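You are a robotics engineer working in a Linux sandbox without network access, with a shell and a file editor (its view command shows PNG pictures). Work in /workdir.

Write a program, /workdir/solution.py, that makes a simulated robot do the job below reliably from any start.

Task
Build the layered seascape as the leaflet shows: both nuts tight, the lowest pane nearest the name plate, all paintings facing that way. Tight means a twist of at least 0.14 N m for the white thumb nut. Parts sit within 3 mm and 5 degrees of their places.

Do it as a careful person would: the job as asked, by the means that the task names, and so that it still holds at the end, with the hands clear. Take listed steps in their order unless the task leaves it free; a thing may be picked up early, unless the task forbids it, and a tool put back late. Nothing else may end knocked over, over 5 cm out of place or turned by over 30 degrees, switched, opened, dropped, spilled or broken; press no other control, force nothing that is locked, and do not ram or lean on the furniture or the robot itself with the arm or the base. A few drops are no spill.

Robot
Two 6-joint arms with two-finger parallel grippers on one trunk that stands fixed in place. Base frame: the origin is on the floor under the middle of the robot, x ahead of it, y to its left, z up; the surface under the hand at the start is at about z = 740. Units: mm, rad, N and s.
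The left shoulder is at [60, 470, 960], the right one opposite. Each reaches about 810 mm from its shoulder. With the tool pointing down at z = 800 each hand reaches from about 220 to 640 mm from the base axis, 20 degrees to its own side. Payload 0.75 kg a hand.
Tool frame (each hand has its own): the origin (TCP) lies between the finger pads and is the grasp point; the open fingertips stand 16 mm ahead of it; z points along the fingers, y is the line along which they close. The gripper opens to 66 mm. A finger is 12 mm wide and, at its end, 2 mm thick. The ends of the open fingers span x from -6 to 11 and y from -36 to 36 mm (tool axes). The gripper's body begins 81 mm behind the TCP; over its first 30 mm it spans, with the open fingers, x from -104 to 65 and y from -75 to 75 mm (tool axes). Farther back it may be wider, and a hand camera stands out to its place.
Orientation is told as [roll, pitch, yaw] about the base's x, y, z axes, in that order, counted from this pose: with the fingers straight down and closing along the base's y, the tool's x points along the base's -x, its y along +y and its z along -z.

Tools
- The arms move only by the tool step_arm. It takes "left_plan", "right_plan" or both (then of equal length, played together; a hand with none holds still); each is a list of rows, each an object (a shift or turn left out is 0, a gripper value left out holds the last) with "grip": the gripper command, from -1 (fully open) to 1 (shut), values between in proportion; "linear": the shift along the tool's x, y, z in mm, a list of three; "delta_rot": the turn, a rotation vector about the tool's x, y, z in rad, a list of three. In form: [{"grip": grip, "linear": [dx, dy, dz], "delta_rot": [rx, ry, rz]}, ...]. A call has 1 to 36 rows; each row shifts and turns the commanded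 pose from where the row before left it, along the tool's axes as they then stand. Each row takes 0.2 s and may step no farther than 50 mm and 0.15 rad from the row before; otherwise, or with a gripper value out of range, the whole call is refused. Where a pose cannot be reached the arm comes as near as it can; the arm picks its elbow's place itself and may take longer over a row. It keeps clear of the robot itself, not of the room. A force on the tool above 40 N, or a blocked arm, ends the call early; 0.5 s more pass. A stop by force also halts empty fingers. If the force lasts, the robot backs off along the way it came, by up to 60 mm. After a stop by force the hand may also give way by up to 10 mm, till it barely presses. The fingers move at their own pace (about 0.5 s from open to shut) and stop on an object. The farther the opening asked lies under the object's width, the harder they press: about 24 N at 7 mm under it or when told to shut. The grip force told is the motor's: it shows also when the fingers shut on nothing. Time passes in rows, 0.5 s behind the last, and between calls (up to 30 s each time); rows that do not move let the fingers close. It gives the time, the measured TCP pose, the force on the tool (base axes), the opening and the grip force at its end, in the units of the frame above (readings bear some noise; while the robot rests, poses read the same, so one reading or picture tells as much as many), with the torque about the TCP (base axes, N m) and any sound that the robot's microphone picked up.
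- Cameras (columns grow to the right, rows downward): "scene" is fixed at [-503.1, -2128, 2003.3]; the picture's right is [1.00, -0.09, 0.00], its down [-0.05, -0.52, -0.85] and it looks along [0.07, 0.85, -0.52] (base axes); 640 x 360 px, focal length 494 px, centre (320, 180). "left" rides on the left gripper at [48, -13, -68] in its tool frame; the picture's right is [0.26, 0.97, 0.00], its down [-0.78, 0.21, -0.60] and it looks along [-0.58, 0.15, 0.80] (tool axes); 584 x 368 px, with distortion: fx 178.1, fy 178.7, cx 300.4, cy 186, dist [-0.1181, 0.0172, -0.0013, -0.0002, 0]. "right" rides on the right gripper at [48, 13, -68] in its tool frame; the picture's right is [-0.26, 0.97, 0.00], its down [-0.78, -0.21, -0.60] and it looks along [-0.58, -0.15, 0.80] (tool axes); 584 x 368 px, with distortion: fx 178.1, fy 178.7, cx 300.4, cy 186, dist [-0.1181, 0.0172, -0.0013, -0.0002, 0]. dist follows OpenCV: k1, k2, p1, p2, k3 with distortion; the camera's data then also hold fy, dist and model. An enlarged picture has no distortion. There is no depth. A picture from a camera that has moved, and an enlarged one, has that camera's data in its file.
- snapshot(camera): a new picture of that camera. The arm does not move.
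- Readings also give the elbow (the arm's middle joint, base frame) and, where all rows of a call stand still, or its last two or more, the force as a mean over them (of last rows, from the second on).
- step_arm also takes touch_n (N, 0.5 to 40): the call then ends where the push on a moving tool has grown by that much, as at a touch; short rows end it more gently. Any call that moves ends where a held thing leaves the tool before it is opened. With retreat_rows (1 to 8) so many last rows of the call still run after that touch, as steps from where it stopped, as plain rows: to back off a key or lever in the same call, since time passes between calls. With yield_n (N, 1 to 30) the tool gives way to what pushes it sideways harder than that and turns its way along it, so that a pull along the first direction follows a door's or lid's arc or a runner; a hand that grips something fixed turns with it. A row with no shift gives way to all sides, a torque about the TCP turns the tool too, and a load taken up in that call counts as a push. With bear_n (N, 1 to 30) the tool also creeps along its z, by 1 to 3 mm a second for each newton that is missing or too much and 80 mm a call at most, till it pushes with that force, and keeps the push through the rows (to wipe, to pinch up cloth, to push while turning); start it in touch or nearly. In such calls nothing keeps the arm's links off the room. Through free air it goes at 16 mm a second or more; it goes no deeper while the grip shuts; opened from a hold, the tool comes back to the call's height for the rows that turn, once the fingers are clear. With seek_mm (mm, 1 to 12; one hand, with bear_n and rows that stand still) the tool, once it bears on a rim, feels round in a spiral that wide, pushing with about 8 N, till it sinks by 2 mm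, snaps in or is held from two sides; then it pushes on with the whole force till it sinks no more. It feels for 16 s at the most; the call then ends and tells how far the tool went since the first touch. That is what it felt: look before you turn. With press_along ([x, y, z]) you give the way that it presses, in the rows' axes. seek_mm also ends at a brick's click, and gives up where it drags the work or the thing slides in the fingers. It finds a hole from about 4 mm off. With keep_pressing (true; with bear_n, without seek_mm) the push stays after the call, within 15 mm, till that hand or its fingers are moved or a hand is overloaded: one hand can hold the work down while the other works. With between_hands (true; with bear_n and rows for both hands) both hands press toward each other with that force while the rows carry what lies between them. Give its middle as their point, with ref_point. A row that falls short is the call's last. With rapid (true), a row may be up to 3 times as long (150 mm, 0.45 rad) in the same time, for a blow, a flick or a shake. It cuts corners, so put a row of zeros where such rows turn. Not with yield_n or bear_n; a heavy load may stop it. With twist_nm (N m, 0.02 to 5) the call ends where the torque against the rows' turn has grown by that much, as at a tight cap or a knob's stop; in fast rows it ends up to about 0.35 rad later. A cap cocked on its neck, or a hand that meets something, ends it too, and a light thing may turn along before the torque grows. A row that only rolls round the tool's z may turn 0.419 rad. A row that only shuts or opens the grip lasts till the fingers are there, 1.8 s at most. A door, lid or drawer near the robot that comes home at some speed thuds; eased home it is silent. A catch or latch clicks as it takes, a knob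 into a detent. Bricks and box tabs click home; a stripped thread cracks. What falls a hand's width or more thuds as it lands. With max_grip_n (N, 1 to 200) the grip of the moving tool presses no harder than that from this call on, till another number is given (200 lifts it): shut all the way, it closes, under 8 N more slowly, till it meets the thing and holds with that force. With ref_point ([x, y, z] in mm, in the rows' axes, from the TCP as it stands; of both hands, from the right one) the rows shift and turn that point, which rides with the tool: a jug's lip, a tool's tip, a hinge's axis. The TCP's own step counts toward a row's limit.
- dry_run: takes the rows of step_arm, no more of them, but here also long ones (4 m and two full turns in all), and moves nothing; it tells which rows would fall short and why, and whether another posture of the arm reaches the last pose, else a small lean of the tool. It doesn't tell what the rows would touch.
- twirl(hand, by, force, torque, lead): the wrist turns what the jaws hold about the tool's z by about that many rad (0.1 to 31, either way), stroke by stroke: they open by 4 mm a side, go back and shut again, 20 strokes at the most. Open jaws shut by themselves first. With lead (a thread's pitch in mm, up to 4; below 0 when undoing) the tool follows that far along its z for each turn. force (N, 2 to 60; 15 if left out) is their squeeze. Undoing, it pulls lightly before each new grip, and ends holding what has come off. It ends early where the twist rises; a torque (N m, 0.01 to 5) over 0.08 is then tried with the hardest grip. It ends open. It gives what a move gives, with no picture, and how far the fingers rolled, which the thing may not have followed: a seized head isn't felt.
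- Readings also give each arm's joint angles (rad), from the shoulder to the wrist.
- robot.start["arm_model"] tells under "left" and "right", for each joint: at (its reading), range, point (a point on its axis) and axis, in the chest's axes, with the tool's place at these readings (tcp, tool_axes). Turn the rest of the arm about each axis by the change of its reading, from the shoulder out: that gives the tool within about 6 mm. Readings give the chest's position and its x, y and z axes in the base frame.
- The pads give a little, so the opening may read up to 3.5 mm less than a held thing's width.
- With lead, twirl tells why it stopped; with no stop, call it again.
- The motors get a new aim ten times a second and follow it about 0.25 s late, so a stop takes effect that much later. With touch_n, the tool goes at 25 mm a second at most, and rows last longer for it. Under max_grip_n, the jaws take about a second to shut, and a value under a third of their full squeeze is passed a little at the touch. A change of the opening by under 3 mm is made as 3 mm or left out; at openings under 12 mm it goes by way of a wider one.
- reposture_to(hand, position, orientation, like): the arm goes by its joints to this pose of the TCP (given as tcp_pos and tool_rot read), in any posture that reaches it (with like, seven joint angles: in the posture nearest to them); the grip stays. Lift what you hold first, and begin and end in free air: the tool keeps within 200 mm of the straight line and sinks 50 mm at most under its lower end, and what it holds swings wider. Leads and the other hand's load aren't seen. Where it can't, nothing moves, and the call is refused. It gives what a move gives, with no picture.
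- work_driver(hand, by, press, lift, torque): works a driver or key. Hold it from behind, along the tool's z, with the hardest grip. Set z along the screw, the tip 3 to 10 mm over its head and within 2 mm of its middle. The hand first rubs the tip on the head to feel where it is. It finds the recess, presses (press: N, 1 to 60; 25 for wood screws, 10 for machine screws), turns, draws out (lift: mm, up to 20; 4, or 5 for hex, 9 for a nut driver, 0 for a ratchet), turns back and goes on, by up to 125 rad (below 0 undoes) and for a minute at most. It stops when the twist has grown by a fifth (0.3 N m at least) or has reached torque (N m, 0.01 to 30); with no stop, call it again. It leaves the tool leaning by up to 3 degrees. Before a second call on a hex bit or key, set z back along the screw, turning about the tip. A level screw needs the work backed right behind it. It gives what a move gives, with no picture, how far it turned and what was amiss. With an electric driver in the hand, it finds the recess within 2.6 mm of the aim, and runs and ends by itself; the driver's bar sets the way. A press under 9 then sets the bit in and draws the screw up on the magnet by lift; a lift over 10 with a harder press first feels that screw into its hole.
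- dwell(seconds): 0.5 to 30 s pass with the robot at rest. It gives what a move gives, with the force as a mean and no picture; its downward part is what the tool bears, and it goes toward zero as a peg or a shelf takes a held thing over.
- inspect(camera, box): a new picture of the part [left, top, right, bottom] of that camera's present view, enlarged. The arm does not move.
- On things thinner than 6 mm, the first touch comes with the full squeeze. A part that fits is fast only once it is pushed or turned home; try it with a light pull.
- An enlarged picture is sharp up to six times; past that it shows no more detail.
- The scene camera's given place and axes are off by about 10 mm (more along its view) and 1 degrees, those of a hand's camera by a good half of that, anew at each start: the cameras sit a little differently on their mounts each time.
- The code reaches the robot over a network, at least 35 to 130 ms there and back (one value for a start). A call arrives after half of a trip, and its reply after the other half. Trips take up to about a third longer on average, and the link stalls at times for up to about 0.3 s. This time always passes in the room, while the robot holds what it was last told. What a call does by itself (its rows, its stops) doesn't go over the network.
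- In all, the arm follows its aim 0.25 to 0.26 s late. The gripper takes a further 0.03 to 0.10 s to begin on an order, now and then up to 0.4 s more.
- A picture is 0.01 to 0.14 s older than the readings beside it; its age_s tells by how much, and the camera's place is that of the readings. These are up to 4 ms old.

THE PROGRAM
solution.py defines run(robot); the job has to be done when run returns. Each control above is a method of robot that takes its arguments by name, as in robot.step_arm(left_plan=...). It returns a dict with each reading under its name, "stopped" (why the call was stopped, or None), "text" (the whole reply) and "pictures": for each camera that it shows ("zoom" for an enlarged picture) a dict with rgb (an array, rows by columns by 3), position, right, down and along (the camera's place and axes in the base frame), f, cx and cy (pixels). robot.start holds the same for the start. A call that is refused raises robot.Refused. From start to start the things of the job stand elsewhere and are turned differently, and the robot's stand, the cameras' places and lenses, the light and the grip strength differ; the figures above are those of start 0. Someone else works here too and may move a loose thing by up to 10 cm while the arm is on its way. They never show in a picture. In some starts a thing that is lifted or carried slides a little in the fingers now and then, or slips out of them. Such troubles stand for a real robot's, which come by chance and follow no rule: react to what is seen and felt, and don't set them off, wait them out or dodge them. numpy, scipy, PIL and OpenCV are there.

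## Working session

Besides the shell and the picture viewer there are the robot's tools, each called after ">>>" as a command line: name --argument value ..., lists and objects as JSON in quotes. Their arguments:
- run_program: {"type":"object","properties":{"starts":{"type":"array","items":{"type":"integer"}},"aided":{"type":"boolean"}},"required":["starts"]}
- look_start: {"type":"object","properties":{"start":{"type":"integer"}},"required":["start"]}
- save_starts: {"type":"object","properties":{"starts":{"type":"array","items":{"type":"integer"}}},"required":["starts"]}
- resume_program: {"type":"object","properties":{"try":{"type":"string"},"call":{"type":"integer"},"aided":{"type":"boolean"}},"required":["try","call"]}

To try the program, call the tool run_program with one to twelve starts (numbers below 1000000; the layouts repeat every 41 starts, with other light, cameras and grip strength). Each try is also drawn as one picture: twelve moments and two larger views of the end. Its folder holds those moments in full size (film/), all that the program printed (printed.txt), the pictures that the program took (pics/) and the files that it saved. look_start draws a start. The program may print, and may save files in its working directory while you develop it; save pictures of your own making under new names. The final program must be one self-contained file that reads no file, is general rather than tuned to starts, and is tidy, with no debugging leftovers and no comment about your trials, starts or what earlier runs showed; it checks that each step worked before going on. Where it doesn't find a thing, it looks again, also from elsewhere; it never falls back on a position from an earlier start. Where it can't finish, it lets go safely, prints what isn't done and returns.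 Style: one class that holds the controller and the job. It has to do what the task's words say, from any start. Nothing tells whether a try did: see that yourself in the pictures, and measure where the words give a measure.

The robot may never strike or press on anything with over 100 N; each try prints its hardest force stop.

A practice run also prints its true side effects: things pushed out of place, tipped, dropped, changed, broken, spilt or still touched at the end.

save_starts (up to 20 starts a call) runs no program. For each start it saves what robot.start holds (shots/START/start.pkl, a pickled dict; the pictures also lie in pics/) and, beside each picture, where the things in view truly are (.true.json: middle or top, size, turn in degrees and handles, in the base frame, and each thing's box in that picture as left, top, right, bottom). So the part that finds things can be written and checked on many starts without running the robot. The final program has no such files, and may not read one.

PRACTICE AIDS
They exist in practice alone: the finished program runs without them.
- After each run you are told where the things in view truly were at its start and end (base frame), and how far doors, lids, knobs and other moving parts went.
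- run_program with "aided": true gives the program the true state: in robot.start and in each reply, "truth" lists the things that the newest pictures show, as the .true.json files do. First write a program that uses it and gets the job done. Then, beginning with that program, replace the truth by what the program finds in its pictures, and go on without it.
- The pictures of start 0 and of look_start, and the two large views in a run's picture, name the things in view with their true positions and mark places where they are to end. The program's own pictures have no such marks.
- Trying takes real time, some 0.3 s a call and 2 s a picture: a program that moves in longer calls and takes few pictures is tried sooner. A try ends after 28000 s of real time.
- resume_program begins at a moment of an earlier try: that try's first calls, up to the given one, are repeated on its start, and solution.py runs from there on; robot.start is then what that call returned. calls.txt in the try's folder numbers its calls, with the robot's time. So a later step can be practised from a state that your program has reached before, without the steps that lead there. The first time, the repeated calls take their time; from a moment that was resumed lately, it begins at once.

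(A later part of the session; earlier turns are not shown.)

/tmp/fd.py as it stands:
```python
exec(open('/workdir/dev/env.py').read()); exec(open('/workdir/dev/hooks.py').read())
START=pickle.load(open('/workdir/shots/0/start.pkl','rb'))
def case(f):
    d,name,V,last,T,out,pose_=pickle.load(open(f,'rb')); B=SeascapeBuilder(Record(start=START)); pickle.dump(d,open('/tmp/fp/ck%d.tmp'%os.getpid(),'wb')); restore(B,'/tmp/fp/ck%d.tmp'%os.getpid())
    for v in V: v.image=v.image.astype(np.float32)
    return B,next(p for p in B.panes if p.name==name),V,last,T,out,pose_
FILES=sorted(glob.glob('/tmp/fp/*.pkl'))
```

```bash
cd /workdir && ls runs/038_start487/pics | tail -30; cat src/b_shapes.py
```

```text
394_left.json
394_left.png
397_left.json
397_left.png
399_left.json
399_left.png
401_left.json
401_left.png
403_left.json
403_left.png
405_left.json
405_left.png
407_left.json
407_left.png
409_left.json
409_left.png
412_right.json
412_right.png
414_right.json
414_right.png
416_right.json
416_right.png
419_right.json
419_right.png
421_right.json
421_right.png
423_right.json
423_right.png
425_right.json
425_right.png


# ---------------------------------------------------------------- shapes

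def box(x0, x1, y0, y1, z0, z1):
    return np.array(list(itertools.product((x0, x1), (y0, y1), (z0, z1))), float)


def rod(x, y, *rings, sides=16):
    """A solid of revolution from its (radius, height) rings."""
    angles = np.arange(sides) * 2 * pi / sides
    return np.array([[x + r * np.cos(a), y + r * np.sin(a), z] for r, z in rings for a in angles])


def oval(x, y, half_x, half_y):
    angles = np.linspace(0, 2 * pi, 17)
    return np.c_[x + half_x * np.cos(angles), y + half_y * np.sin(angles)]


def ripple(level, swing, crest, period):
    """A wavy line across a painting."""
    x = np.linspace(-58.5, 58.5, 41)
    return np.c_[x, level + swing * np.cos(2 * pi * (x - crest) / period)]


def tint(colours):
    """Colours without their brightness."""
    logs = np.log(np.add(colours, 10))
    return logs - logs.mean(-1, keepdims=True)


def planes_of(corners):
    planes = ConvexHull(corners).equations
    return planes[np.unique(np.round(planes, 4) + 0.0, axis=0, return_index=True)[1]]


def edge_samples(a, b, left, right, step):
    """Rows of point, stretch of edge, and the normals on its two sides."""
    count = max(1, round(norm(b - a) / step))
    return [np.r_[a + (b - a) * (k + 0.5) / count, (b - a) / count, left, right] for k in range(count)]


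def model(solids, marks=(), step=2.5, coarse=None, seen_from=(Z, Z)):
    """The edges of a union of convex solids, and the lines that are drawn on it and seen from these sides.

    The coarse boxes stand for the shape where it hides or hinders something.
    """
    hulls = [planes_of(corners) for corners in solids]
    rows, owner = [], []
    for number, corners in enumerate(solids):
        hull = ConvexHull(corners)
        normals = hull.equations[:, :3]
        for face, corner in itertools.product(range(len(normals)), range(3)):
            beside = hull.neighbors[face, corner]
            if beside > face and normals[face] @ normals[beside] < 0.9999:
                ends = corners[np.delete(hull.simplices[face], corner)]
                rows += edge_samples(*ends, normals[face], normals[beside], step)
        owner += [number] * (len(rows) - len(owner))
    rows, owner = np.array(rows), np.array(owner)
    angles = (np.arange(24)[:, None] + 0.37) * pi / 12
    across = np.cross(rows[:, 3:6] / norm(rows[:, 3:6], axis=1)[:, None], rows[:, 6:9])
    probes = rows[:, None, :3] + 0.1 * (np.cos(angles) * rows[:, None, 6:9] + np.sin(angles) * across[:, None])
    inside = np.array([(probes @ h[:, :3].T + h[:, 3] < 1e-6).all(2) for h in hulls])
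    filled = inside.any(0).sum(1)
    joint = filled > inside[owner, np.arange(len(rows))].sum(1)
    rows[joint, 6:] = 0
    rows = list(rows[~joint | ((filled != 12) & (filled < 23))])
    for mark in marks:
        for a, b in itertools.pairwise(mark):
            rows += edge_samples(a, b, *seen_from, step)
    rows = np.array(rows)
    bend = (rows[:, 6:9] * rows[:, 9:]).sum(1)
    coarse = coarse or [np.vstack(solids)]
    return Record(points=rows[:, :3], along=rows[:, 3:6], left=rows[:, 6:9], right=rows[:, 9:],
                  smooth=(bend > 0.9) & (bend < 0.9999), hulls=hulls, bold=0.12,
                  corners=coarse[0], middle=(coarse[0].min(0) + coarse[0].max(0)) / 2,
                  outer=[planes_of(c) for c in coarse], cloud=np.vstack([cloud(c, 2.4 * step) for c in coarse]))


def joined(shape, part, M):
    """The shape with a part fixed to it at M."""
    turn, back = M[:3, :3].T, inv(M)
    rows = dict(points=carry(M, part.points), cloud=carry(M, part.cloud), smooth=part.smooth,
                along=part.along @ turn, left=part.left @ turn, right=part.right @ turn)
    more = {name: np.concatenate([getattr(shape, name), values]) for name, values in rows.items()}
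    for name in ("hulls", "outer"):
        more[name] = getattr(shape, name) + [planes @ back for planes in getattr(part, name)]
    return Record(**{**vars(shape), **more})


def lying(shape, quarters):
    """The pose in which the shape, rolled about its x by so many quarter turns, rests over the origin."""
    rolled = spin(X, quarters * pi / 2) @ move(-shape.middle)
    return move(-carry(rolled, shape.corners)[:, 2].min() * Z) @ rolled


def cloud(corners, step):
    """Points all over the faces of a box."""
    low, high = corners.min(0), corners.max(0)
    grid = np.array(list(itertools.product(*(np.linspace(a, b, 2 + int((b - a) / step)) for a, b in zip(low, high)))))
    return grid[((grid == low) | (grid == high)).any(1)]


def hidden(hulls, eye, points):
    """Which points lie behind one of these convex solids."""
    rays = points - eye
    length = norm(rays, axis=1)
    result = np.zeros(len(points), bool)
    for planes in hulls:
        slope = rays @ planes[:, :3].T / length[:, None]
        meet = -(planes[:, :3] @ eye + planes[:, 3] + 0.05) / np.where(abs(slope) < 1e-9, 1e-9, slope)
        leave = np.minimum(np.where(slope >= 0, meet, np.inf).min(1), length - 0.4)
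        result |= np.where(slope < 0, meet, 0).max(1) < leave
    return result


DECK = 22.0                                 # top of the base
CHANNEL_FLOOR = 13.2
PIN_Y = 71.6
STUD_TOP = 56.0
RAIL_HOLE_Y = 6.0
RAIL_HEIGHT = 26.0
NOTCH_FLOOR = 9.0
PITCH = 22.0                                # from notch to notch

# The panes from the name plate back: height, main colour, the line up to which that goes, and other bold lines.
PANES = {
    "sand": (50, (148, 127, 93), ripple(41.2, 2.65, 22, 142), oval(-19, 21.6, 11.3, 11.3)),
    "surf": (62, (150, 170, 168), ripple(28.5, 1.85, -16, 29), ripple(55, 2.4, -7.6, 29)),
    "wave": (74, (44, 112, 111), ripple(67, 2.85, 0, 46.7), oval(-24.3, 44, 9, 4.1), oval(14.8, 30.7, 9, 4.1)),
    "boat": (86, (42, 57, 114), ripple(70.2, 1.5, 0, 33.4),
             [(-38.5, 72.5), (-29, 83.7), (-19.5, 72.5)], [(-37, 66.3), (-21, 66.3)]),
    "lighthouse": (98, (82, 113, 52), [(-58.5, 71.6), (58.5, 82.9)],
                   [(26.7, 80), (28.1, 93.7), (34.2, 93.7), (35.6, 80)]),
    "hill": (110, (93, 63, 125), [(-58.5, 97), (-43, 105.8), (-27.3, 96), (-13.7, 100), (6.1, 85.2), (58.5, 81.3)]),
    "sunset": (122, (180, 109, 52), [(-58.5, 120.5), (58.5, 120.5)],
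               oval(8, 101.6, 13, 13), [(-58.5, 68.2), (58.5, 68.2)])}
GLASS_TINT = np.array([-0.08, 0.04, 0.04])
HOLDERS = [(-200, -275), (-215, 275), (-90, -275), (-130, 275), (-45, 275), (25, -295), (47, 295)]


def base_model():
    """The base, which stands on low feet; its name plate is on the face toward -x."""
    solids, pins = [box(-92, 92, -92, 92, 2.8, CHANNEL_FLOOR)], []
    for s in (1, -1):
        solids += [box(-92, 92, 11.7 * s, 92 * s, CHANNEL_FLOOR, DECK),
                   box(75.8 * s, 92 * s, -11.7, 11.7, CHANNEL_FLOOR, DECK)]
        pins += [rod(x, PIN_Y * s, (3, DECK), (3, DECK + 12.6), (1.9, DECK + 14.2)) for x in (-66, 66)]
        pins.append(rod(0, PIN_Y * s, (2.7, DECK), (2.7, STUD_TOP - 0.8), (1.9, STUD_TOP)))
    return model(solids + pins, coarse=[box(-92, 92, -92, 92, 0, DECK)] + pins)


def rail_model():
    """A rail; its notches open toward -y."""
    solids = [box(-86, 86, -4.9, 17, 0, RAIL_HEIGHT), box(-86, 86, -16.5, -4.9, 0, NOTCH_FLOOR)]
    tooth = [(8, NOTCH_FLOOR), (8, RAIL_HEIGHT - 4.1), (6.2, RAIL_HEIGHT + 0.06)]
    for middle in (np.arange(8) - 3.5) * PITCH:
        solids.append(np.array([[middle + x * s, y, z] for x, z in tooth for s in (1, -1) for y in (-16.5, -4.9)]))
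    return model(solids, [np.insert(oval(x, RAIL_HOLE_Y, 3.5, 3.5), 2, RAIL_HEIGHT, 1) for x in (-66, 0, 66)])


def bar_model():
    lamp = np.array([[-3.2, -3.7, 16], [3.2, -3.7, 16], [3.2, 3.7, 16], [-3.2, 3.7, 16], [-3.2, -3.7, 16]])
    return model([box(-74.7, 74.7, -10.8, 10.8, 0.2, 15.4)], [lamp + 21.1 * k * X for k in range(-3, 4)],
                 coarse=[box(-75, 75, -11, 11, 0, 16)])


def nut_model():
    """A thumb nut, its open end down. Only its top has a sharp rim, and that is faint."""
    shape = model([rod(0, 0, (7.9, 0), (7.9, 3.1), sides=32),
                   rod(0, 0, (7.9, 3.1), (10.35, 5.3), (10.35, 16.6), (9.1, 18), sides=32)],
                  [np.insert(oval(0, 0, 3.2, 3.2), 2, 0, 1)], seen_from=(-Z, -Z))
    rim = shape.points[:, 2] > 17.9
    shape.smooth = ~rim & (norm(shape.points[:, :2], axis=1) > 7)
    shape.along[rim] /= 2
    return shape


def pane_model(height, colour, skyline, *lines):
    """A pane of glass. Its painting is on the face toward -y and shows from both sides.

    It comes with points all over the main colour and points just round it.
    """
    def on_face(points):
        return np.insert(np.array(points, float), 1, -2.5, 1)
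    outline = np.vstack([skyline, [(58.5, 1.5), (-58.5, 1.5)], skyline[:1]])
    shape = model([box(-60, 60, -2.5, 2.5, 0, height)], map(on_face, (outline, *lines)), seen_from=(Y, -Y))
    x = np.r_[-66, np.linspace(-53, 53, 10), 66]
    top = np.interp(x, *np.transpose(skyline))
    z = np.vstack([0 * x - 6, np.outer(np.linspace(0.1, 0.92, 7), top), top + 8])
    points, inside = on_face(np.c_[np.tile(x, 9), z.ravel()]), np.pad(np.ones((7, 10), bool), 1).ravel()
    shape.painted, shape.border, shape.tint, shape.hulls = points[inside], points[~inside], tint(colour), []
    return shape


def board_model():
    """The felt of the board with the pairs of strips that hold the panes."""
    strips = [box(x + 3.1 * s, x + 10.9 * s, y - 35, y + 35, 0, 11.7) for x, y in HOLDERS for s in (1, -1)]
    return model([box(-273, 273, -378.5, 378.5, -0.5, 0)] + strips, step=4, coarse=strips)


def leaflet_model():
    """The leaflet on its stand; z runs up the sheet."""
    return model([box(0, 12, -210, 210, 0, 300)], step=8)


LEAFLET_ON_BOARD = pose(radians(28) * Y, 76 * X)


def finger_corners(side, opening):
    """The wedge of a finger and the bulge behind it, in the tool frame."""
    waist = [[-13.8, 3.4, -20], [12, 3.4, -20], [15.7, 19, -20], [-12, 19, -20]]
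    wedge = np.vstack([box(-1, 9, 0, 1.7, 16.2, 16.2), waist])
    bulge = np.vstack([waist, box(-27, 29, 5, 31, -76, -40)])
    return [(corners + opening / 2 * Y) * [1, side, 1] for corners in (wedge, bulge)]


# The hand in the tool frame: slide, both cameras, wrist.
HAND_SOLIDS = [box(-22, 26, -77, 77, -102, -76), box(20, 66, -26, 26, -92, -64),
               box(-114, -40, -24, 24, -137, -90), box(-42, 42, -42, 42, -245, -102)]
HAND_CLOUD = np.vstack([cloud(corners, 20) for corners in HAND_SOLIDS + [box(-25, 25, -60, 60, -76, 16)]])
PINCH = np.array([3.0, 0, 9])               # where the pads bear


def hand_solids(opening):
    return finger_corners(1, opening) + finger_corners(-1, opening) + HAND_SOLIDS


def grasps(offsets, heights, turns, leans):
    """Tool poses in a thing's frame. The jaws close level; an upright tool is near its own axis."""
    offset, height, turn, lean = (a.ravel() for a in np.meshgrid(offsets, heights, turns, radians(leans)))
    pinch = PINCH - np.outer(lean == 0, PINCH * X / 2)
    return move(np.outer(offset, X) + np.outer(height, Z)) @ spin(Z, turn) @ spin(Y, lean) @ DOWN @ move(-pinch)


def side_grasps(height):
    """Grasps of a pane by either side, square to it or aslant, from deep to shallow."""
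    one_side = grasps((49, 53, 57), np.linspace(13, height - 13, 5), 0, (65, 90, 115))
    return np.vstack([spin(Z, side) @ one_side @ spin(Z, jaws) for side in (0, pi) for jaws in (0, pi)])


def fingers_model(opening):
    """The outlines of the two fingertips, which are very bold."""
    shape = model([finger_corners(side, opening)[0] for side in (1, -1)], step=1.5)
    shape.smooth[:], shape.bold = True, 0.7
    near_tip = shape.points[:, 2] > -10
    for field in ("points", "along", "left", "right", "smooth"):
        setattr(shape, field, getattr(shape, field)[near_tip])
    return shape


# ---------------------------------------------------------------- pictures

CLEAR_RAY = np.array([-0.17, 0, 0.985])     # the middle of what a hand camera sees beside the fingers


def project(view, points, lens):
    """Pixels of points given in the camera's frame; lens holds the errors of focal length and centre."""
    xy = points[..., :2] / np.maximum(points[..., 2:], 1e-3)
    r2 = np.minimum((xy * xy).sum(-1, keepdims=True), 25)
    k1, k2, p1, p2, k3 = view.dist
    a, b = xy[..., :1], xy[..., 1:]
    xy = xy * (1 + r2 * (k1 + r2 * (k2 + r2 * k3))) + np.concatenate(
        [2 * p1 * a * b + p2 * (r2 + 2 * a * a), p1 * (r2 + 2 * b * b) + 2 * p2 * a * b], -1)
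    return (xy * (1 + lens[..., :1]) + lens[..., 1:]) * view.focal + view.centre


def sample(image, pixels):
    return cv2.remap(image, pixels[..., 0].astype(np.float32), pixels[..., 1].astype(np.float32),
                     cv2.INTER_LINEAR, borderMode=cv2.BORDER_REPLICATE)


def in_sight(view, points, lens, blockers):
    """Which points of the camera's frame the picture shows."""
    pixels = project(view, points, lens)
    shown = (points[:, 2] > 15) & (pixels > 3).all(1) & (pixels < np.array(view.image.shape[1::-1]) - 4).all(1)
    for hulls, M in blockers:
        back = inv(M)
        shown[shown] = ~hidden(hulls, back[:3, 3], carry(back, points[shown]))
    return shown


def likeness(view, pane, felt, wood):
    """How well each pixel has the pane's main colour: from the front, and paler through the glass.

    The pixels of felt count as grey. Those round the pixels of wood, which may have the same colour, tell little.
    """
    tints = tint(cv2.GaussianBlur(view.image, (0, 0), 1))
    tints -= np.median(sample(tints, felt[None])[0], 0)
    own = np.array([pane.tint, pane.tint / 3 + GLASS_TINT])
    miss = norm(tints[:, :, None] - own, axis=3) / np.minimum(0.025 + 0.5 * norm(own, axis=1), 0.27)
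    most = np.ones(miss.shape[:2])
    for pixel in wood.astype(int):
        cv2.circle(most, pixel.tolist(), 3, 0.3, -1)
    return np.minimum(1 / (1 + miss ** 4), most[..., None]).astype(np.float32)


def glare(view, pixels, normal, offsets):
    """Whether the picture is burnt out to white so far across these edges."""
    return sample(view.image, pixels[:, None] + offsets[..., None] * normal[:, None]).min(2) > 248


def visible_edges(view, shape, M, lens, blockers):
    """The shape's edges in the picture, and how each moves across itself with the pose and the lens.

    Drawn lines don't count where their face is seen edge on, nor creases where both faces glare.
    """
    eye = inv(M)[:3, 3]
    rays, drawn = eye - shape.points, abs((shape.left * shape.right).sum(1)) > 0.9999
    least = 0.22 * drawn * norm(rays, axis=1)
    left, right = ((rays * normals).sum(1) >= least for normals in (shape.left, shape.right))
    pick = np.flatnonzero(np.where(shape.smooth, left != right, left | right))
    pick = pick[in_sight(view, carry(M, shape.points[pick]), lens, blockers)]
    pick = pick[~hidden(shape.hulls, eye, shape.points[pick])]
    if len(pick) < 8:
        return None
    points = shape.points[pick]
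    pixels = project(view, carry(M, points), lens)
    along = project(view, carry(M, points + shape.along[pick]), lens) - pixels
    length = norm(along, axis=1) + 1e-9
    normal = along[:, ::-1] * [1, -1] / length[:, None]
    nudges = np.diag([1e-5] * 3 + [1e-3] * 3 + [1e-5] * 3)
    moved = project(view, carry(M @ untwist(nudges[:, :6]), points), lens + nudges[:, None, 6:])
    lost = (left & right & ~drawn)[pick] & glare(view, pixels, normal, np.array([-1.5, 0, 1.5])).all(1)
    return Record(pixels=pixels, normal=normal, weight=np.minimum(length, 6) / np.where(lost, 60, 6),
                  slope=((moved - pixels) * normal).sum(2).T / nudges.diagonal())


def edge_peaks(view, edges, reach, bold):
    """Offsets and strengths of the best few picture edges across each model edge; a bold one counts in full.

    What glares looks larger than it is.
    """
    offsets = np.arange(-reach - 1.5, reach + 1.51, 0.5)
    across = edges.pixels[:, None] + offsets[:, None] * edges.normal[:, None]
    along = (edges.normal[:, ::-1] * [1, -1])[:, None]
    profile = sum(sample(view.image, across + k * along) for k in (-1.5, -0.5, 0.5, 1.5)) / 4
    change = norm(profile[:, 4:] - profile[:, :-4], axis=2)
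    before, here, after = change[:, :-2], change[:, 1:-1], change[:, 2:]
    contrast = here / (profile[:, 3:-3].mean(2) + 70)
    strength = np.where((here > before) & (here >= after), np.clip((contrast - 0.025) / bold, 0, 1), 0)
    offset = offsets[3:-3] + 0.25 * (before - after) / np.minimum(before - 2 * here + after, -1e-6)
    best = np.argsort(-(strength > 0).astype(float) * contrast, axis=1)[:, :3 + int(reach / 8)]
    offset = np.take_along_axis(offset, best, 1)
    bloom = sum(0.45 * side * glare(view, edges.pixels, edges.normal, offset + 2.5 * side) for side in (1, -1))
    return offset + bloom, np.take_along_axis(strength, best, 1)


def fit_edges(view, shape, M, lens, spread, blockers):
    """Fits a shape expected at M in the camera's frame; spread is the covariance of pose and lens.

    Gives the pose and lens found, the share of the edges that the picture
    bears out, and what the picture alone tells about the nine numbers.
    """
    rng = np.random.default_rng(0)
    prior = inv(spread)
    gone = np.zeros(9)
    for width, starts in ((1.0, 80), (0.3, 24), (0.0, 1), (0.0, 1)):
        edges = visible_edges(view, shape, M, lens, blockers)
        if edges is None:
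            return None
        J = edges.slope
        doubt = width * np.percentile(np.sqrt((J @ spread * J).sum(1)), 80)
        reach = np.clip(round(3 * doubt), 3, 50)
        offset, strength = edge_peaks(view, edges, reach, shape.bold)
        steps = rng.standard_normal((starts, 9)) @ np.linalg.cholesky(spread).T * width
        steps[0] = 0
        for scale in np.geomspace(np.clip(doubt / 2, 1.2, 8), 1.0, 8 if width else 3):
            miss = offset - (steps @ J.T)[:, :, None]
            pull = strength / (1 + (miss / scale) ** 2) ** 2
            miss = np.take_along_axis(miss, pull.argmax(2)[..., None], 2)[..., 0]
            pull = pull.max(2) * edges.weight / scale ** 2
            information = (pull[..., None] * J).transpose(0, 2, 1) @ J
            push = (pull * miss) @ J
            step = np.linalg.solve(information + prior, (push - (steps + gone) @ prior)[..., None])[..., 0]
            steps += step
        miss = offset - (steps @ J.T)[:, :, None]
        support = (strength * np.exp(-(miss / 1.2) ** 2)).max(2) @ edges.weight
        best = np.argmax(support - 0.5 * ((steps + gone) @ prior * (steps + gone)).sum(1))
        M, lens, gone = M @ untwist(steps[best, :6]), lens + steps[best, 6:], gone + steps[best]
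    return Record(pose=M, lens=lens, share=support[0] / edges.weight.sum(), size=edges.weight.sum(),
                  information=information[0], push=push[0] - information[0] @ step[0],
                  surprise=np.sqrt(gone @ prior @ gone))


CELL = 2.5                                  # of the top view of the table
GRID = np.stack(np.meshgrid(np.arange(170, 850, CELL), np.arange(-520, 680, CELL), indexing="ij"), -1)


def warmth(logs):
    return logs[..., 0] - logs[..., 2]


def whiteness(logs):
    return logs[..., 2] - 0.5 * abs(warmth(logs) - 0.1)


def brownness(logs):
    return 0.7 * warmth(logs) - logs[..., 1]


def patches(feature, known, size, gap, yaws, count):
    """Rectangles in a top view where the feature is higher than on all four sides: (contrast, x, y, yaw)."""
    side = int(norm(feature.shape)) + 1
    half, rim = np.array(size) / 2 / CELL, 3
    best, best_yaw = np.full(feature.shape, -9.0), np.zeros(feature.shape)
    for yaw in yaws:
        turn = cv2.getRotationMatrix2D((feature.shape[1] / 2, feature.shape[0] / 2), -degrees(yaw), 1)
        turn[:, 2] += side / 2 - np.array(feature.shape[::-1]) / 2
        layers = cv2.warpAffine(np.dstack([feature * known, known, feature ** 2 * known]).astype(np.float32),
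                                turn, (side, side))
        inner = cv2.blur(layers, tuple(int(h * 0.85) * 2 + 1 for h in half[::-1]))
        mean = inner[..., 0] / (inner[..., 1] + 1e-6)
        rough = np.sqrt(np.maximum(inner[..., 2] / (inner[..., 1] + 1e-6) - mean ** 2, 0))
        steps = []
        for axis in (0, 1):
            kernel = [rim, rim]
            kernel[axis] = int(half[1 - axis]) * 2 + 1
            strip = cv2.blur(layers[..., :2], tuple(kernel))
            for sign in (1, -1):
                beside = np.roll(strip, sign * round(half[axis] + gap / CELL + rim / 2), axis)
                steps.append((mean * beside[..., 1] - beside[..., 0]) / np.maximum(beside[..., 1], 0.5))
        score = (np.min(steps, 0) + np.mean(steps, 0) - rough) / 2 * (inner[..., 1] > 0.5)
        score = cv2.warpAffine(score, turn, feature.shape[::-1], flags=cv2.WARP_INVERSE_MAP | cv2.INTER_LINEAR)
        best_yaw[score > best], best = yaw, np.maximum(best, score)
    found = []
    for _ in range(count):
        cell = np.unravel_index(best.argmax(), best.shape)
        found.append((best[cell], *GRID[cell], best_yaw[cell]))
        best[norm(GRID - GRID[cell], axis=2) < max(size) / 4 + 12] = -9
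    return found


def find_board(warm, known):
    """Where the felt's rim and the holders best fit a top view of warmth."""
    side = np.arange(-270.0, 100, 5)
    rims = [(np.c_[side, 0 * side + 380 * s], [0, s]) for s in (1, -1)]
    rims.append((np.c_[np.full(150, -275.0), np.linspace(-375, 375, 150)], [-1, 0]))
    rims += [(np.c_[np.full(12, x - 11.0), np.linspace(y - 25, y + 25, 12)], [1, 0]) for x, y in HOLDERS]
    warmer, colder = (np.vstack([points + 6 * s * np.array(way) for points, way in rims]) for s in (1, -1))
    warm = np.where(known, np.clip(warm, -0.1, 0.6), 0.25).astype(np.float32)
    best = (-np.inf,)
    for yaw in radians(np.arange(-30, 30.1, 1.5)):
        kernel = np.zeros((401, 401), np.float32)
        for points, sign in ((warmer, 1), (colder, -1)):
            np.add.at(kernel, tuple(np.round(points @ spin(Z, yaw)[:2, :2].T / CELL + 200).astype(int).T), sign)
        score = cv2.filter2D(warm, -1, cv2.GaussianBlur(kernel, (0, 0), 1), borderType=cv2.BORDER_REPLICATE)
        best = max(best, (score.max(), *GRID[np.unravel_index(score.argmax(), score.shape)], yaw))
    return flat(*best[1:])
```

View /workdir/runs/038_start487/ov349.jpg

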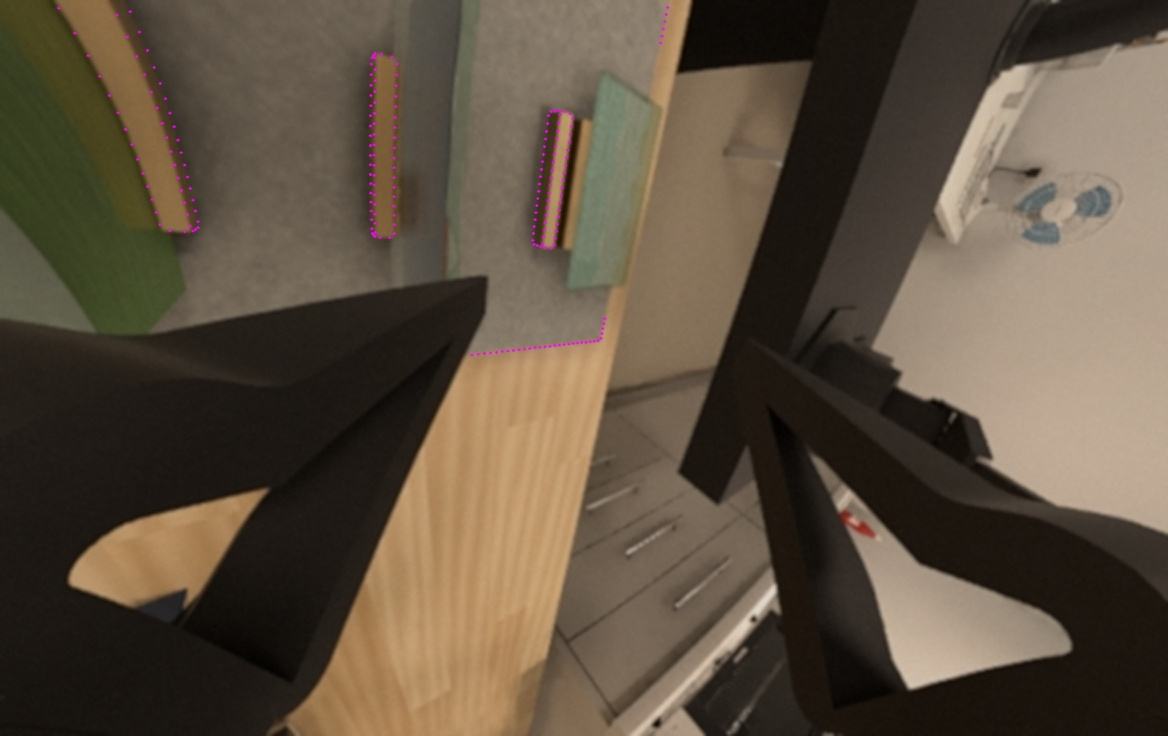

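```bash
cd /workdir && cat /tmp/t15.py; echo ------; cat /tmp/t13.py; echo ------; cat /tmp/t33.py
```

```text
exec(open('/workdir/dev/rp.py').read())
# run the logged program, but at chosen calls try the new code on the same state
def probe(run,upto,hook,name):
    os.chdir('/tmp/w'); ns={}; exec(open(f'/workdir/runs/{run}/solution.py').read(),ns); R=Replay(run,upto); S=ns['SeascapeBuilder']; m=getattr(S,name); ns['SHOW']=False
    def f(s,*a,**k):
        import copy
        B=SeascapeBuilder.__new__(SeascapeBuilder); d={k:v for k,v in s.__dict__.items() if k not in('robot','fits','pick')}
        hook(R.n,B,d,a); return m(s,*a,**k)
    setattr(S,name,f)
    try: ns['run'](R)
    except Stop: pass
import copy
def h1(n,B,d,a):
    if a[0].kind=='nut' and n in(43,47,94) and a[3]==5:
        d,a=copy.deepcopy((d,a)); B.__dict__.update(d); t,V,P=a[:3]; rows=[]
        for M in P:
            t.pose=M; x=B.sight(V[0],t.shape,lambda _:M,B.blockers(V[0],t),resting(M,*a[3:])); rows.append((round(float(x.share),2),round(x.size)))
        print(n,rows)
def h2(n,B,d,a):
    if a[1].kind in('rail','bar') and a[1].carrier is None:
        d,a=copy.deepcopy((d,a)); B.__dict__.update(d); v,t=a; ok=B.check(v,t); M=t.pose; t0=time.time(); B.match_along(t,v); print(n,t.name,ok,pp(M),'->',pp(t.pose),f'{time.time()-t0:.1f}s')
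if __name__=='__main__':
    probe('031_start346',95,h1,'match'); probe('031_start333',80,h2,'check')
    for s in (330,338,367,352): probe(f'031_start{s}',126,h2,'check')
------
exec(open('/tmp/fd.py').read())
k,n=int(sys.argv[1]),int(sys.argv[2]); pat=sys.argv[3].split(',')
for f in FILES[k::n]:
    B,p,V,last,T,out,M=case(f)
    if len(V)!=4 or not any(q in p.name for q in pat): continue
    ok=B.find_pane(p,V,last); M=B.frame(p) if ok else np.eye(4)
    d=carry(M,p.shape.middle)-T['centre']; tl=degrees(np.arccos(min(1,M[2,2])))
    print(f[8:15],p.name[:6],f"t{T['tilt']:3d} z{T['centre'][2]:.0f}",'ok ' if ok and norm(d)<11 and abs(tl-T['tilt'])<4 else 'BAD' if ok else '-- ',d.round() if ok else '',flush=True)
------
exec(open('/tmp/t15.py').read().split("import copy\ndef h1")[0])
import copy
def h(n,B,d,a):
    if len(a[1])>=7:
        d,a=copy.deepcopy((d,a)); B.__dict__.update(d); M=B.base.pose; t0=time.time()
        for t in B.things:
            for k,v in vars(SeascapeBuilder(Replay0).things[B.things.index(t) if 0 else [id(x) for x in B.things].index(id(t))].shape).items():
                if not hasattr(t.shape,k): setattr(t.shape,k,v)
        hands=B.find_base(a[1],M); print(n,len(a[1]),hands.count('left'),hands.count('right'),pp(M),'->',B.base.pose is not None and pp(B.base.pose),f'{time.time()-t0:.0f}s',flush=True)
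Replay0=Replay(sys.argv[1])
probe(sys.argv[1],1e9,h,'find_pane')
```

```bash
cd /workdir && cat src/c_core.py
```

```text
# Prior spread of an arm's errors: joint zeros, sag, shoulder, camera mount, lens, passing slack.
ARM_SPREAD = np.r_[[0.025] * 3, [0.035] * 2, 0.05, 0.002, 0.003, 0.02, 0.02, 0.004, 0.004, 2.0,
                   [0.01] * 3, 4.0, 4.0, 9.0, 0.01, 0.01, 0.01, 0.0012, 0.0015, 0.0015, [0.003] * 3]
ZEROS, SAG, ROOT, MOUNT, LENS, SLACK = (slice(a, b) for a, b in itertools.pairwise((0, 6, 10, 13, 19, 22, 28)))

# What no single fit is trusted beyond: turn, shift, lens (as variances).
FIT_FLOOR = np.array([0.0015] * 3 + [0.15] * 3 + [0.001] * 3) ** 2


def resting(M, shift, yaw, tilt=0.003):
    """Covariance of the pose of a thing that lies on something level, or with a greater tilt, on anything."""
    return spread_about(inv(move(M[:3, 3])) @ M, [tilt, tilt, yaw, shift, shift, 80 * tilt])


def spread_about(M, deviations):
    """Covariance of a thing's pose M, from deviations about the axes of the frame that M is given in."""
    change = adjoint(inv(M)) * deviations
    return change @ change.T


IN_HOLDER = np.diag([0.003, 0.003, 0.005, 2.0, 0.5, 0.3]) ** 2
LEANING = spread_about(move(-6 * Z), [0.04, 0, 0, 0, 0, 0])             # of a pane in a slot
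IN_SEAT = np.diag([0.004, 0.003, 0.004, 0.4, 0.4, 0.2]) ** 2
ASKEW = np.diag([0.04, 0.03, 0.01, 1.0, 1.0, 2.0]) ** 2    # of a thing that may have missed its seat
SLIP = np.array([0.003, 0.03, 0.003, 2.0, 0.15, 2.0])      # of a held thing, about the tool's axes

# Where the left hand looks from: x, y, z, and in degrees its yaw and its lean ahead and outward.
SURVEY = ((310, 320, 1000, 0, 0, 0), (330, 200, 960, 70, 10, -20), (320, 120, 990, 20, 12, 0),
          (400, 130, 1000, -90, 0, 0), (440, 110, 980, -30, 25, -15), (600, 280, 1010, -90, 18, 0),
          (480, 330, 1010, -20, 5, 0))


HOVER = 35.0                                # the hand looks from this far over a grasp
SPREAD = 16.0                               # the jaws open this much wider than a thing
SCOOP_OPENING = 38.0                        # of the jaws, as one finger slips under a lying pane
STROKE = 2.75                               # the wrist rolls this far to either side
NUT_TWIST = 0.14                            # N m
FREE_RUN = 36.0                             # a nut surely turns this far before it meets the rail

LEANS = np.arange(-56, 57, 8)               # of the tool in a grasp, in degrees

BAR_SEATS = flat(0, 0, np.array([0, pi]), CHANNEL_FLOOR)


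def rail_seat(side):
    return flat(0, side * (PIN_Y - RAIL_HOLE_Y), (1 - side) * pi / 2, DECK)


def nut_seats(side):
    return flat(0, side * PIN_Y, np.arange(6) * pi / 3, DECK + RAIL_HEIGHT)


def pane_seat(number):
    return flat((number - 3) * PITCH, 0, -pi / 2, DECK + NOTCH_FLOOR)


# Ways into the seats. A row holds roll and pitch in degrees, the shift, the height of the lowest corner,
# and how far the wrist sways the part along and across itself. A tilted part enters with one corner,
# well inside, and then moves over to the walls beside that corner.
BAR_WAY = ((10, 2.5, -2, 2, 12, 0, 0), (10, 2.5, -2, 2, 6.3, 0, 0), (10, 2.5, 1, -1, 6.3, 0, 0),
           (2, 0.5, 0.7, -0.7, 4.5, 0, 0), (0, 0, 0, 0, 2.5, 0, 0))
RAIL_WAY = tuple((0, 0, 0, 0, height, 0, 0) for height in (37, 28, 17, 8)) + ((0, 0, 0, 1, 0, 0, 0),)
NUT_WAY = ((0, 0, 0, 0, 11, 0, 0), (0, 0, 0, 0, 7, 0, 0), (0, 0, 0, 0, 3.8, 0, 0), (0, 0, 0, 0, 3.8, 3, 3))
PANE_WAY = ((0, 6, -4.5, 0, 21, 0, 0), (0, 6, -4.5, 0, 10, 1, 4), (0, 6, 3, 0, 10, 0, 0),
            (0, 0, 2.5, 0, 9, 1.5, 4), (0, 0, 0.5, 0, 1, 0, 0))
BETWEEN_NUTS_WAY = ((0, 6, -4.5, 0, 39, 0, 0), (0, 6, -4.5, 0, 28, 0, 0), (0, 6, 3.5, 0, 28, 0, 0),
                    (0, 3, 3, 0, 21, 0, 0), (0, 3, 2, 0, 10, 1, 4), (0, 0, 0.5, 0, 6, 1.5, 4), (0, 0, 0, 0, 1, 0, 0))


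def ways_in(thing):
    """The thing's poses on its way in, in the frame of its seat: one way for each corner that may lead."""
    steps = np.array([np.array(thing.way)[:, :5] * (y, x, x, y, 1) for x in (1, -1) for y in (1, -1)])
    turns = pose(radians(steps[..., :3]) * [1, 1, 0])
    return move(steps[..., 2:] - carry(turns, thing.shape.corners)[..., 2:].min(-2) * Z) @ turns


def cramp(gap):
    """The cost of so little room round a hand."""
    return 0.6 * max(7 - gap, 0) + 3 * max(4 - gap, 0) if gap > -2 else np.inf


def upright_only(thing):
    """Rules out the grasps that can't spin the thing about its axis."""
    distance = np.where(thing.grasps[:, 2, 2] < -0.999, norm(thing.grasps[:, :3, 3], axis=1), np.inf)
    return np.where(distance < distance.min() + 1, 0, np.inf)


class SeascapeBuilder:
    """Controller and job."""

    def __init__(self, robot):
        self.robot = robot
        self.reply = robot.start
        self.state = np.zeros(2 * len(ARM_SPREAD))
        self.cov = np.diag(np.tile(ARM_SPREAD, 2) ** 2)
        self.things = []
        self.arms = {}
        for number, hand in enumerate(SIDE):
            q = backward(hand, reading_pose(self.reply, hand))
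            self.arms[hand] = Record(block=np.arange(len(ARM_SPREAD)) + number * len(ARM_SPREAD),
                                     q=q, slack_at=q, aim=q, way=np.zeros(6), trim=np.zeros((2, 6)),
                                     synced=False, held=None, failed=[])
        for hand, arm in self.arms.items():
            arm.wide = self.view_of(hand, robot.start["pictures"][hand])
        both_ways, all_round = (0, pi), np.arange(24) * pi / 12
        from_below = np.outer((1, -1), np.arange(75, 151, 15))
        nut_grasps = np.vstack([grasps(0, (11, 15, 19.5), all_round, LEANS), grasps(0, 11, all_round, from_below)])
        self.base = self.add("base", base_model(), least_size=25, least_share=0.6,
                             grasps=grasps((-40, -20, 0, 20, 40), DECK + 9, both_ways, LEANS[2:-2]), width=22)
        self.board = self.add("board", board_model(), least_size=25, least_share=0.5)
        self.leaflet = self.add("leaflet", leaflet_model())
        self.bar = self.add("light bar", bar_model(), least_size=12, least_share=0.6, feature=whiteness,
                            grasps=grasps((-40, -20, 0, 20, 40), 14.5, both_ways, LEANS), width=22,
                            way=BAR_WAY, short=7.3)
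        self.rails = [self.add("rail", rail_model(), least_size=15, least_share=0.52, feature=brownness,
                               grasps=grasps((-55, -33, -11, 11, 33, 55), (16, 23), both_ways, LEANS), width=33.5,
                               way=RAIL_WAY, short=5.5) for _ in range(2)]
        self.nuts = [self.add("nut", nut_model(), least_size=4, least_share=0.55, feature=whiteness,
                              grasps=nut_grasps, width=20.7, way=NUT_WAY, short=10.5) for _ in range(2)]
        self.panes = [self.add(name + " pane", pane_model(height, *painting), least_size=15, least_share=0.5,
                               grasps=grasps((-20, -10, 0, 10, 20), height - 11, both_ways, LEANS), width=5,
                               way=BETWEEN_NUTS_WAY if name == "boat" else PANE_WAY, short=5.5)
                      for name, (height, *painting) in PANES.items()]

    # ------------------------------------------------------------ estimation

    def bend(self, hand, q, errors):
        """How far the joints truly are from their readings."""
        sag = np.zeros(errors.shape[:-1] + (6,))
        sag[..., 1:5] = errors[..., SAG]
        return errors[..., ZEROS] + errors[..., SLACK] + sag * weight_torques(hand, q)

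    def root(self, hand, errors):
        lean = errors[..., ROOT]
        return pose(lean * [1, 1, 0], shoulder(hand) + lean * Z) @ move(-shoulder(hand))

    def tool(self, hand, q=None, state=None):
        """Where the tool truly is at these joint readings."""
        arm = self.arms[hand]
        q = arm.q if q is None else q
        errors = (self.state if state is None else state)[..., arm.block]
        return self.root(hand, errors) @ forward(hand, q + self.bend(hand, q, errors))

    def joints(self, hand, M):
        """The joint readings at which the tool truly is at M."""
        errors = self.state[self.arms[hand].block]
        q = backward(hand, inv(self.root(hand, errors)) @ M)
        return q - self.bend(hand, q, errors)

    def camera(self, view, state=None):
        state = self.state if state is None else state
        mount = untwist(state[..., self.arms[view.hand].block[MOUNT]])
        return self.tool(view.hand, view.q, state) @ view.mount @ mount

    def lens(self, view, state=None):
        return (self.state if state is None else state)[..., self.arms[view.hand].block[LENS]]

    def frame(self, carrier, state=None):
        """The pose of a hand or a thing; with None, of the room."""
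        state = self.state if state is None else state
        if carrier is None:
            return np.eye(4)
        if isinstance(carrier, str):
            return self.tool(carrier, state=state)
        return self.frame(carrier.carrier, state) @ carrier.pose @ untwist(state[..., carrier.block])

    def add(self, name, shape, **more):
        """A new thing, not yet found.

        A picture shows it if it bears out least_share of at least least_size of its edges; feature makes it
        stand out in a top view. It is gripped at this width, and is in its seat if less than short above that.
        """
        size = len(self.state)
        self.state, self.cov = np.pad(self.state, (0, 6)), np.pad(self.cov, (0, 6))
        thing = Record(name=name, kind=name.split()[-1], shape=shape, block=np.arange(size, size + 6),
                       carrier=None, pose=None, **more)
        self.things.append(thing)
        return thing

    def known(self, thing):
        return thing.pose is not None and (not isinstance(thing.carrier, Record) or self.known(thing.carrier))

    def put(self, thing, carrier, M, spread):
        """Forgets where the thing was: it is at M in its carrier's frame."""
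        thing.carrier, thing.pose = carrier, M
        self.cov[thing.block] = self.cov[:, thing.block] = 0
        self.doubt(thing, spread)

    def doubt(self, thing, spread):
        self.cov[np.ix_(thing.block, thing.block)] += spread

    def expect(self, view, place, about=None):
        """The pose in the camera's frame, the lens, and their slopes over the state.

        place gives the pose in the room for a stack of states.
        """
        states = self.state + 1e-5 * np.eye(len(self.state) + 1)[:, 1:]
        M = inv(self.camera(view, states)) @ place(states)
        values = np.c_[twist(inv(M[0] if about is None else about) @ M), self.lens(view, states)]
        return M[0], values[0], (values[1:] - values[0]).T / 1e-5

    def blockers(self, view, thing):
        """What may hide the thing, in the camera's frame."""
        back = inv(self.camera(view))
        result = [(other.shape.outer, back @ self.frame(other))
                  for other in self.things if other is not thing and self.known(other)]
        return result + [(hulls, back @ self.tool(hand, q)) for hand, q, hulls in view.hands]

    def sight(self, view, shape, place, blockers, more=0):
        """Fits a shape near where it is expected; more adds to the covariance of its pose."""
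        self.attend(view.hand, view.q)
        M, values, slopes = self.expect(view, place)
        spread = slopes @ self.cov @ slopes.T + np.diag(FIT_FLOOR)
        spread[:6, :6] += more
        return fit_edges(view, shape, M, values[6:], spread, blockers)

    def absorb(self, view, place, fit):
        """Kalman update with a fit."""
        soften = inv(np.eye(9) + fit.information * FIT_FLOOR)
        information, push = soften @ fit.information, soften @ fit.push
        before = self.state
        for _ in range(2):
            _, values, slopes = self.expect(view, place, fit.pose)
            miss = values - np.r_[np.zeros(6), fit.lens] + slopes @ (before - self.state)
            gain = self.cov @ slopes.T @ inv(np.eye(9) + information @ slopes @ self.cov @ slopes.T)
            self.state = before + gain @ (push - information @ miss)
        self.cov -= gain @ information @ slopes @ self.cov
        self.cov = (self.cov + self.cov.T) / 2
        for thing in self.things:
            if thing.pose is not None:
                thing.pose = thing.pose @ untwist(self.state[thing.block])
            self.state[thing.block] = 0

    def telling(self, view, thing, fit):
        """Whether a fit rests on enough of the thing. A pane must show its face, except to the hand that holds it."""
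        if fit is None or fit.size < thing.least_size:
            return False
        ray = carry(fit.pose, thing.shape.middle)
        return thing.kind != "pane" or thing.carrier == view.hand or abs(ray @ fit.pose[:3, 1]) > 0.27 * norm(ray)

    def see(self, view, thing, motion=None):
        """Takes in what the picture tells of the thing. False if it isn't there, None if out of sight.

        motion is the covariance of a usual move since it was last seen; far less and far more are tried too.
        """
        def place(states):
            return self.frame(thing, states)
        blockers, options = self.blockers(view, thing), []
        for more, handicap in [(0, 0)] if motion is None else [(0.01 * motion, 0), (motion, 0.04), (16 * motion, 0.18)]:
            fit = self.sight(view, thing.shape, place, blockers, more)
            if self.telling(view, thing, fit):
                options.append((fit.share - 0.04 * max(fit.surprise - 3.5, 0), handicap, fit, more))
        if not options:
            return None
        merit, handicap, fit, more = max(options, key=lambda option: option[0] - option[1])
        if merit - min(handicap, 0.08) < thing.least_share:
            return False
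        self.doubt(thing, more)
        self.absorb(view, place, fit)
        return True

    def see_in(self, views, thing, motion):
        """Takes in pictures of a thing that may have moved before the first of them; true if one shows it."""
        seen = False
        for view in views:
            seen = self.see(view, thing, None if seen else motion) or seen
        return seen

    def see_fingers(self, *views):
        """The fingertips show how the camera sits on the hand."""
        def place(states, depth=0):
            return self.tool(view.hand, view.q, states) @ move(depth * view.mount[:3, 2])
        view = Record(**{**vars(views[-1]), "image": np.percentile([v.image for v in views], 70, 0)})
        shape = fingers_model(self.opening(view.hand))
        fits = [self.sight(view, shape, functools.partial(place, depth=depth), []) for depth in (0, -12, 12, -24, 24)]
        fits = [fit for fit in fits if fit is not None and fit.share > 0.6]
        if fits:
            self.absorb(view, place, max(fits, key=lambda fit: fit.share - 0.02 * fit.surprise))

    def view_of(self, hand, picture):
        axes = np.eye(4)
        axes[:3] = np.array([picture[key] for key in ("right", "down", "along", "position")]).T
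        hands = [(name, arm.q, [planes_of(corners) - [0, 0, 0, 1 if name == hand else 4]
                                for corners in hand_solids(self.opening(name))[:4 if name == hand else None]])
                 for name, arm in self.arms.items()]
        return Record(hand=hand, q=self.arms[hand].q, image=picture["rgb"].astype(np.float32), hands=hands,
                      mount=inv(reading_pose(self.reply, hand)) @ untwist(twist(axes)),
                      focal=np.array([picture["f"], picture.get("fy", picture["f"])]),
                      centre=np.array([picture["cx"], picture["cy"]]) - 0.5,
                      dist=picture.get("dist", np.zeros(5)))

    def opening(self, hand):
        return self.reply[hand + "_opening"]

    def attend(self, hand, q):
        """Makes the arm's slack that of this posture: it changes as the arm moves."""
        arm = self.arms[hand]
        travel = abs(q - arm.slack_at).max()
        if travel > 0.002:
            slack, kept = arm.block[SLACK], 0.95 * np.exp(-travel / 0.6)
            self.state[slack] *= kept
            self.cov[slack] *= kept
            self.cov[:, slack] *= kept
            self.cov[slack, slack] += (1 - kept ** 2) * ARM_SPREAD[SLACK] ** 2
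            arm.slack_at = q

    def call(self, control, **arguments):
        reply = getattr(self.robot, control)(**arguments)
        if "left_tcp_pos" in reply:
            self.reply = reply
            for hand, arm in self.arms.items():
                arm.q = backward(hand, reading_pose(reply, hand))
                self.attend(hand, arm.q)
        return reply

    def photograph(self, hand, points=None):
        """A new picture: of the whole view, or enlarged round these points of the room."""
        arm = self.arms[hand]
        if points is None:
            return self.view_of(hand, self.call("snapshot", camera=hand)["pictures"][hand])
        wide = Record(**{**vars(arm.wide), "q": arm.q})
        pixels = project(wide, carry(inv(self.camera(wide)), points), self.lens(wide))
        size = np.array(wide.image.shape[1::-1])
        low, high = np.clip(pixels.min(0) - 8, 0, size), np.clip(pixels.max(0) + 8, 0, size)
        half = size * np.clip(((high - low) / size).max(), 0.2, 1) / 2
        middle = np.clip((low + high) / 2, half, size - half)
        part = [int(round(v)) for v in np.r_[middle - half, middle + half]]
        return self.view_of(hand, self.call("inspect", camera=hand, box=part)["pictures"]["zoom"])
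```

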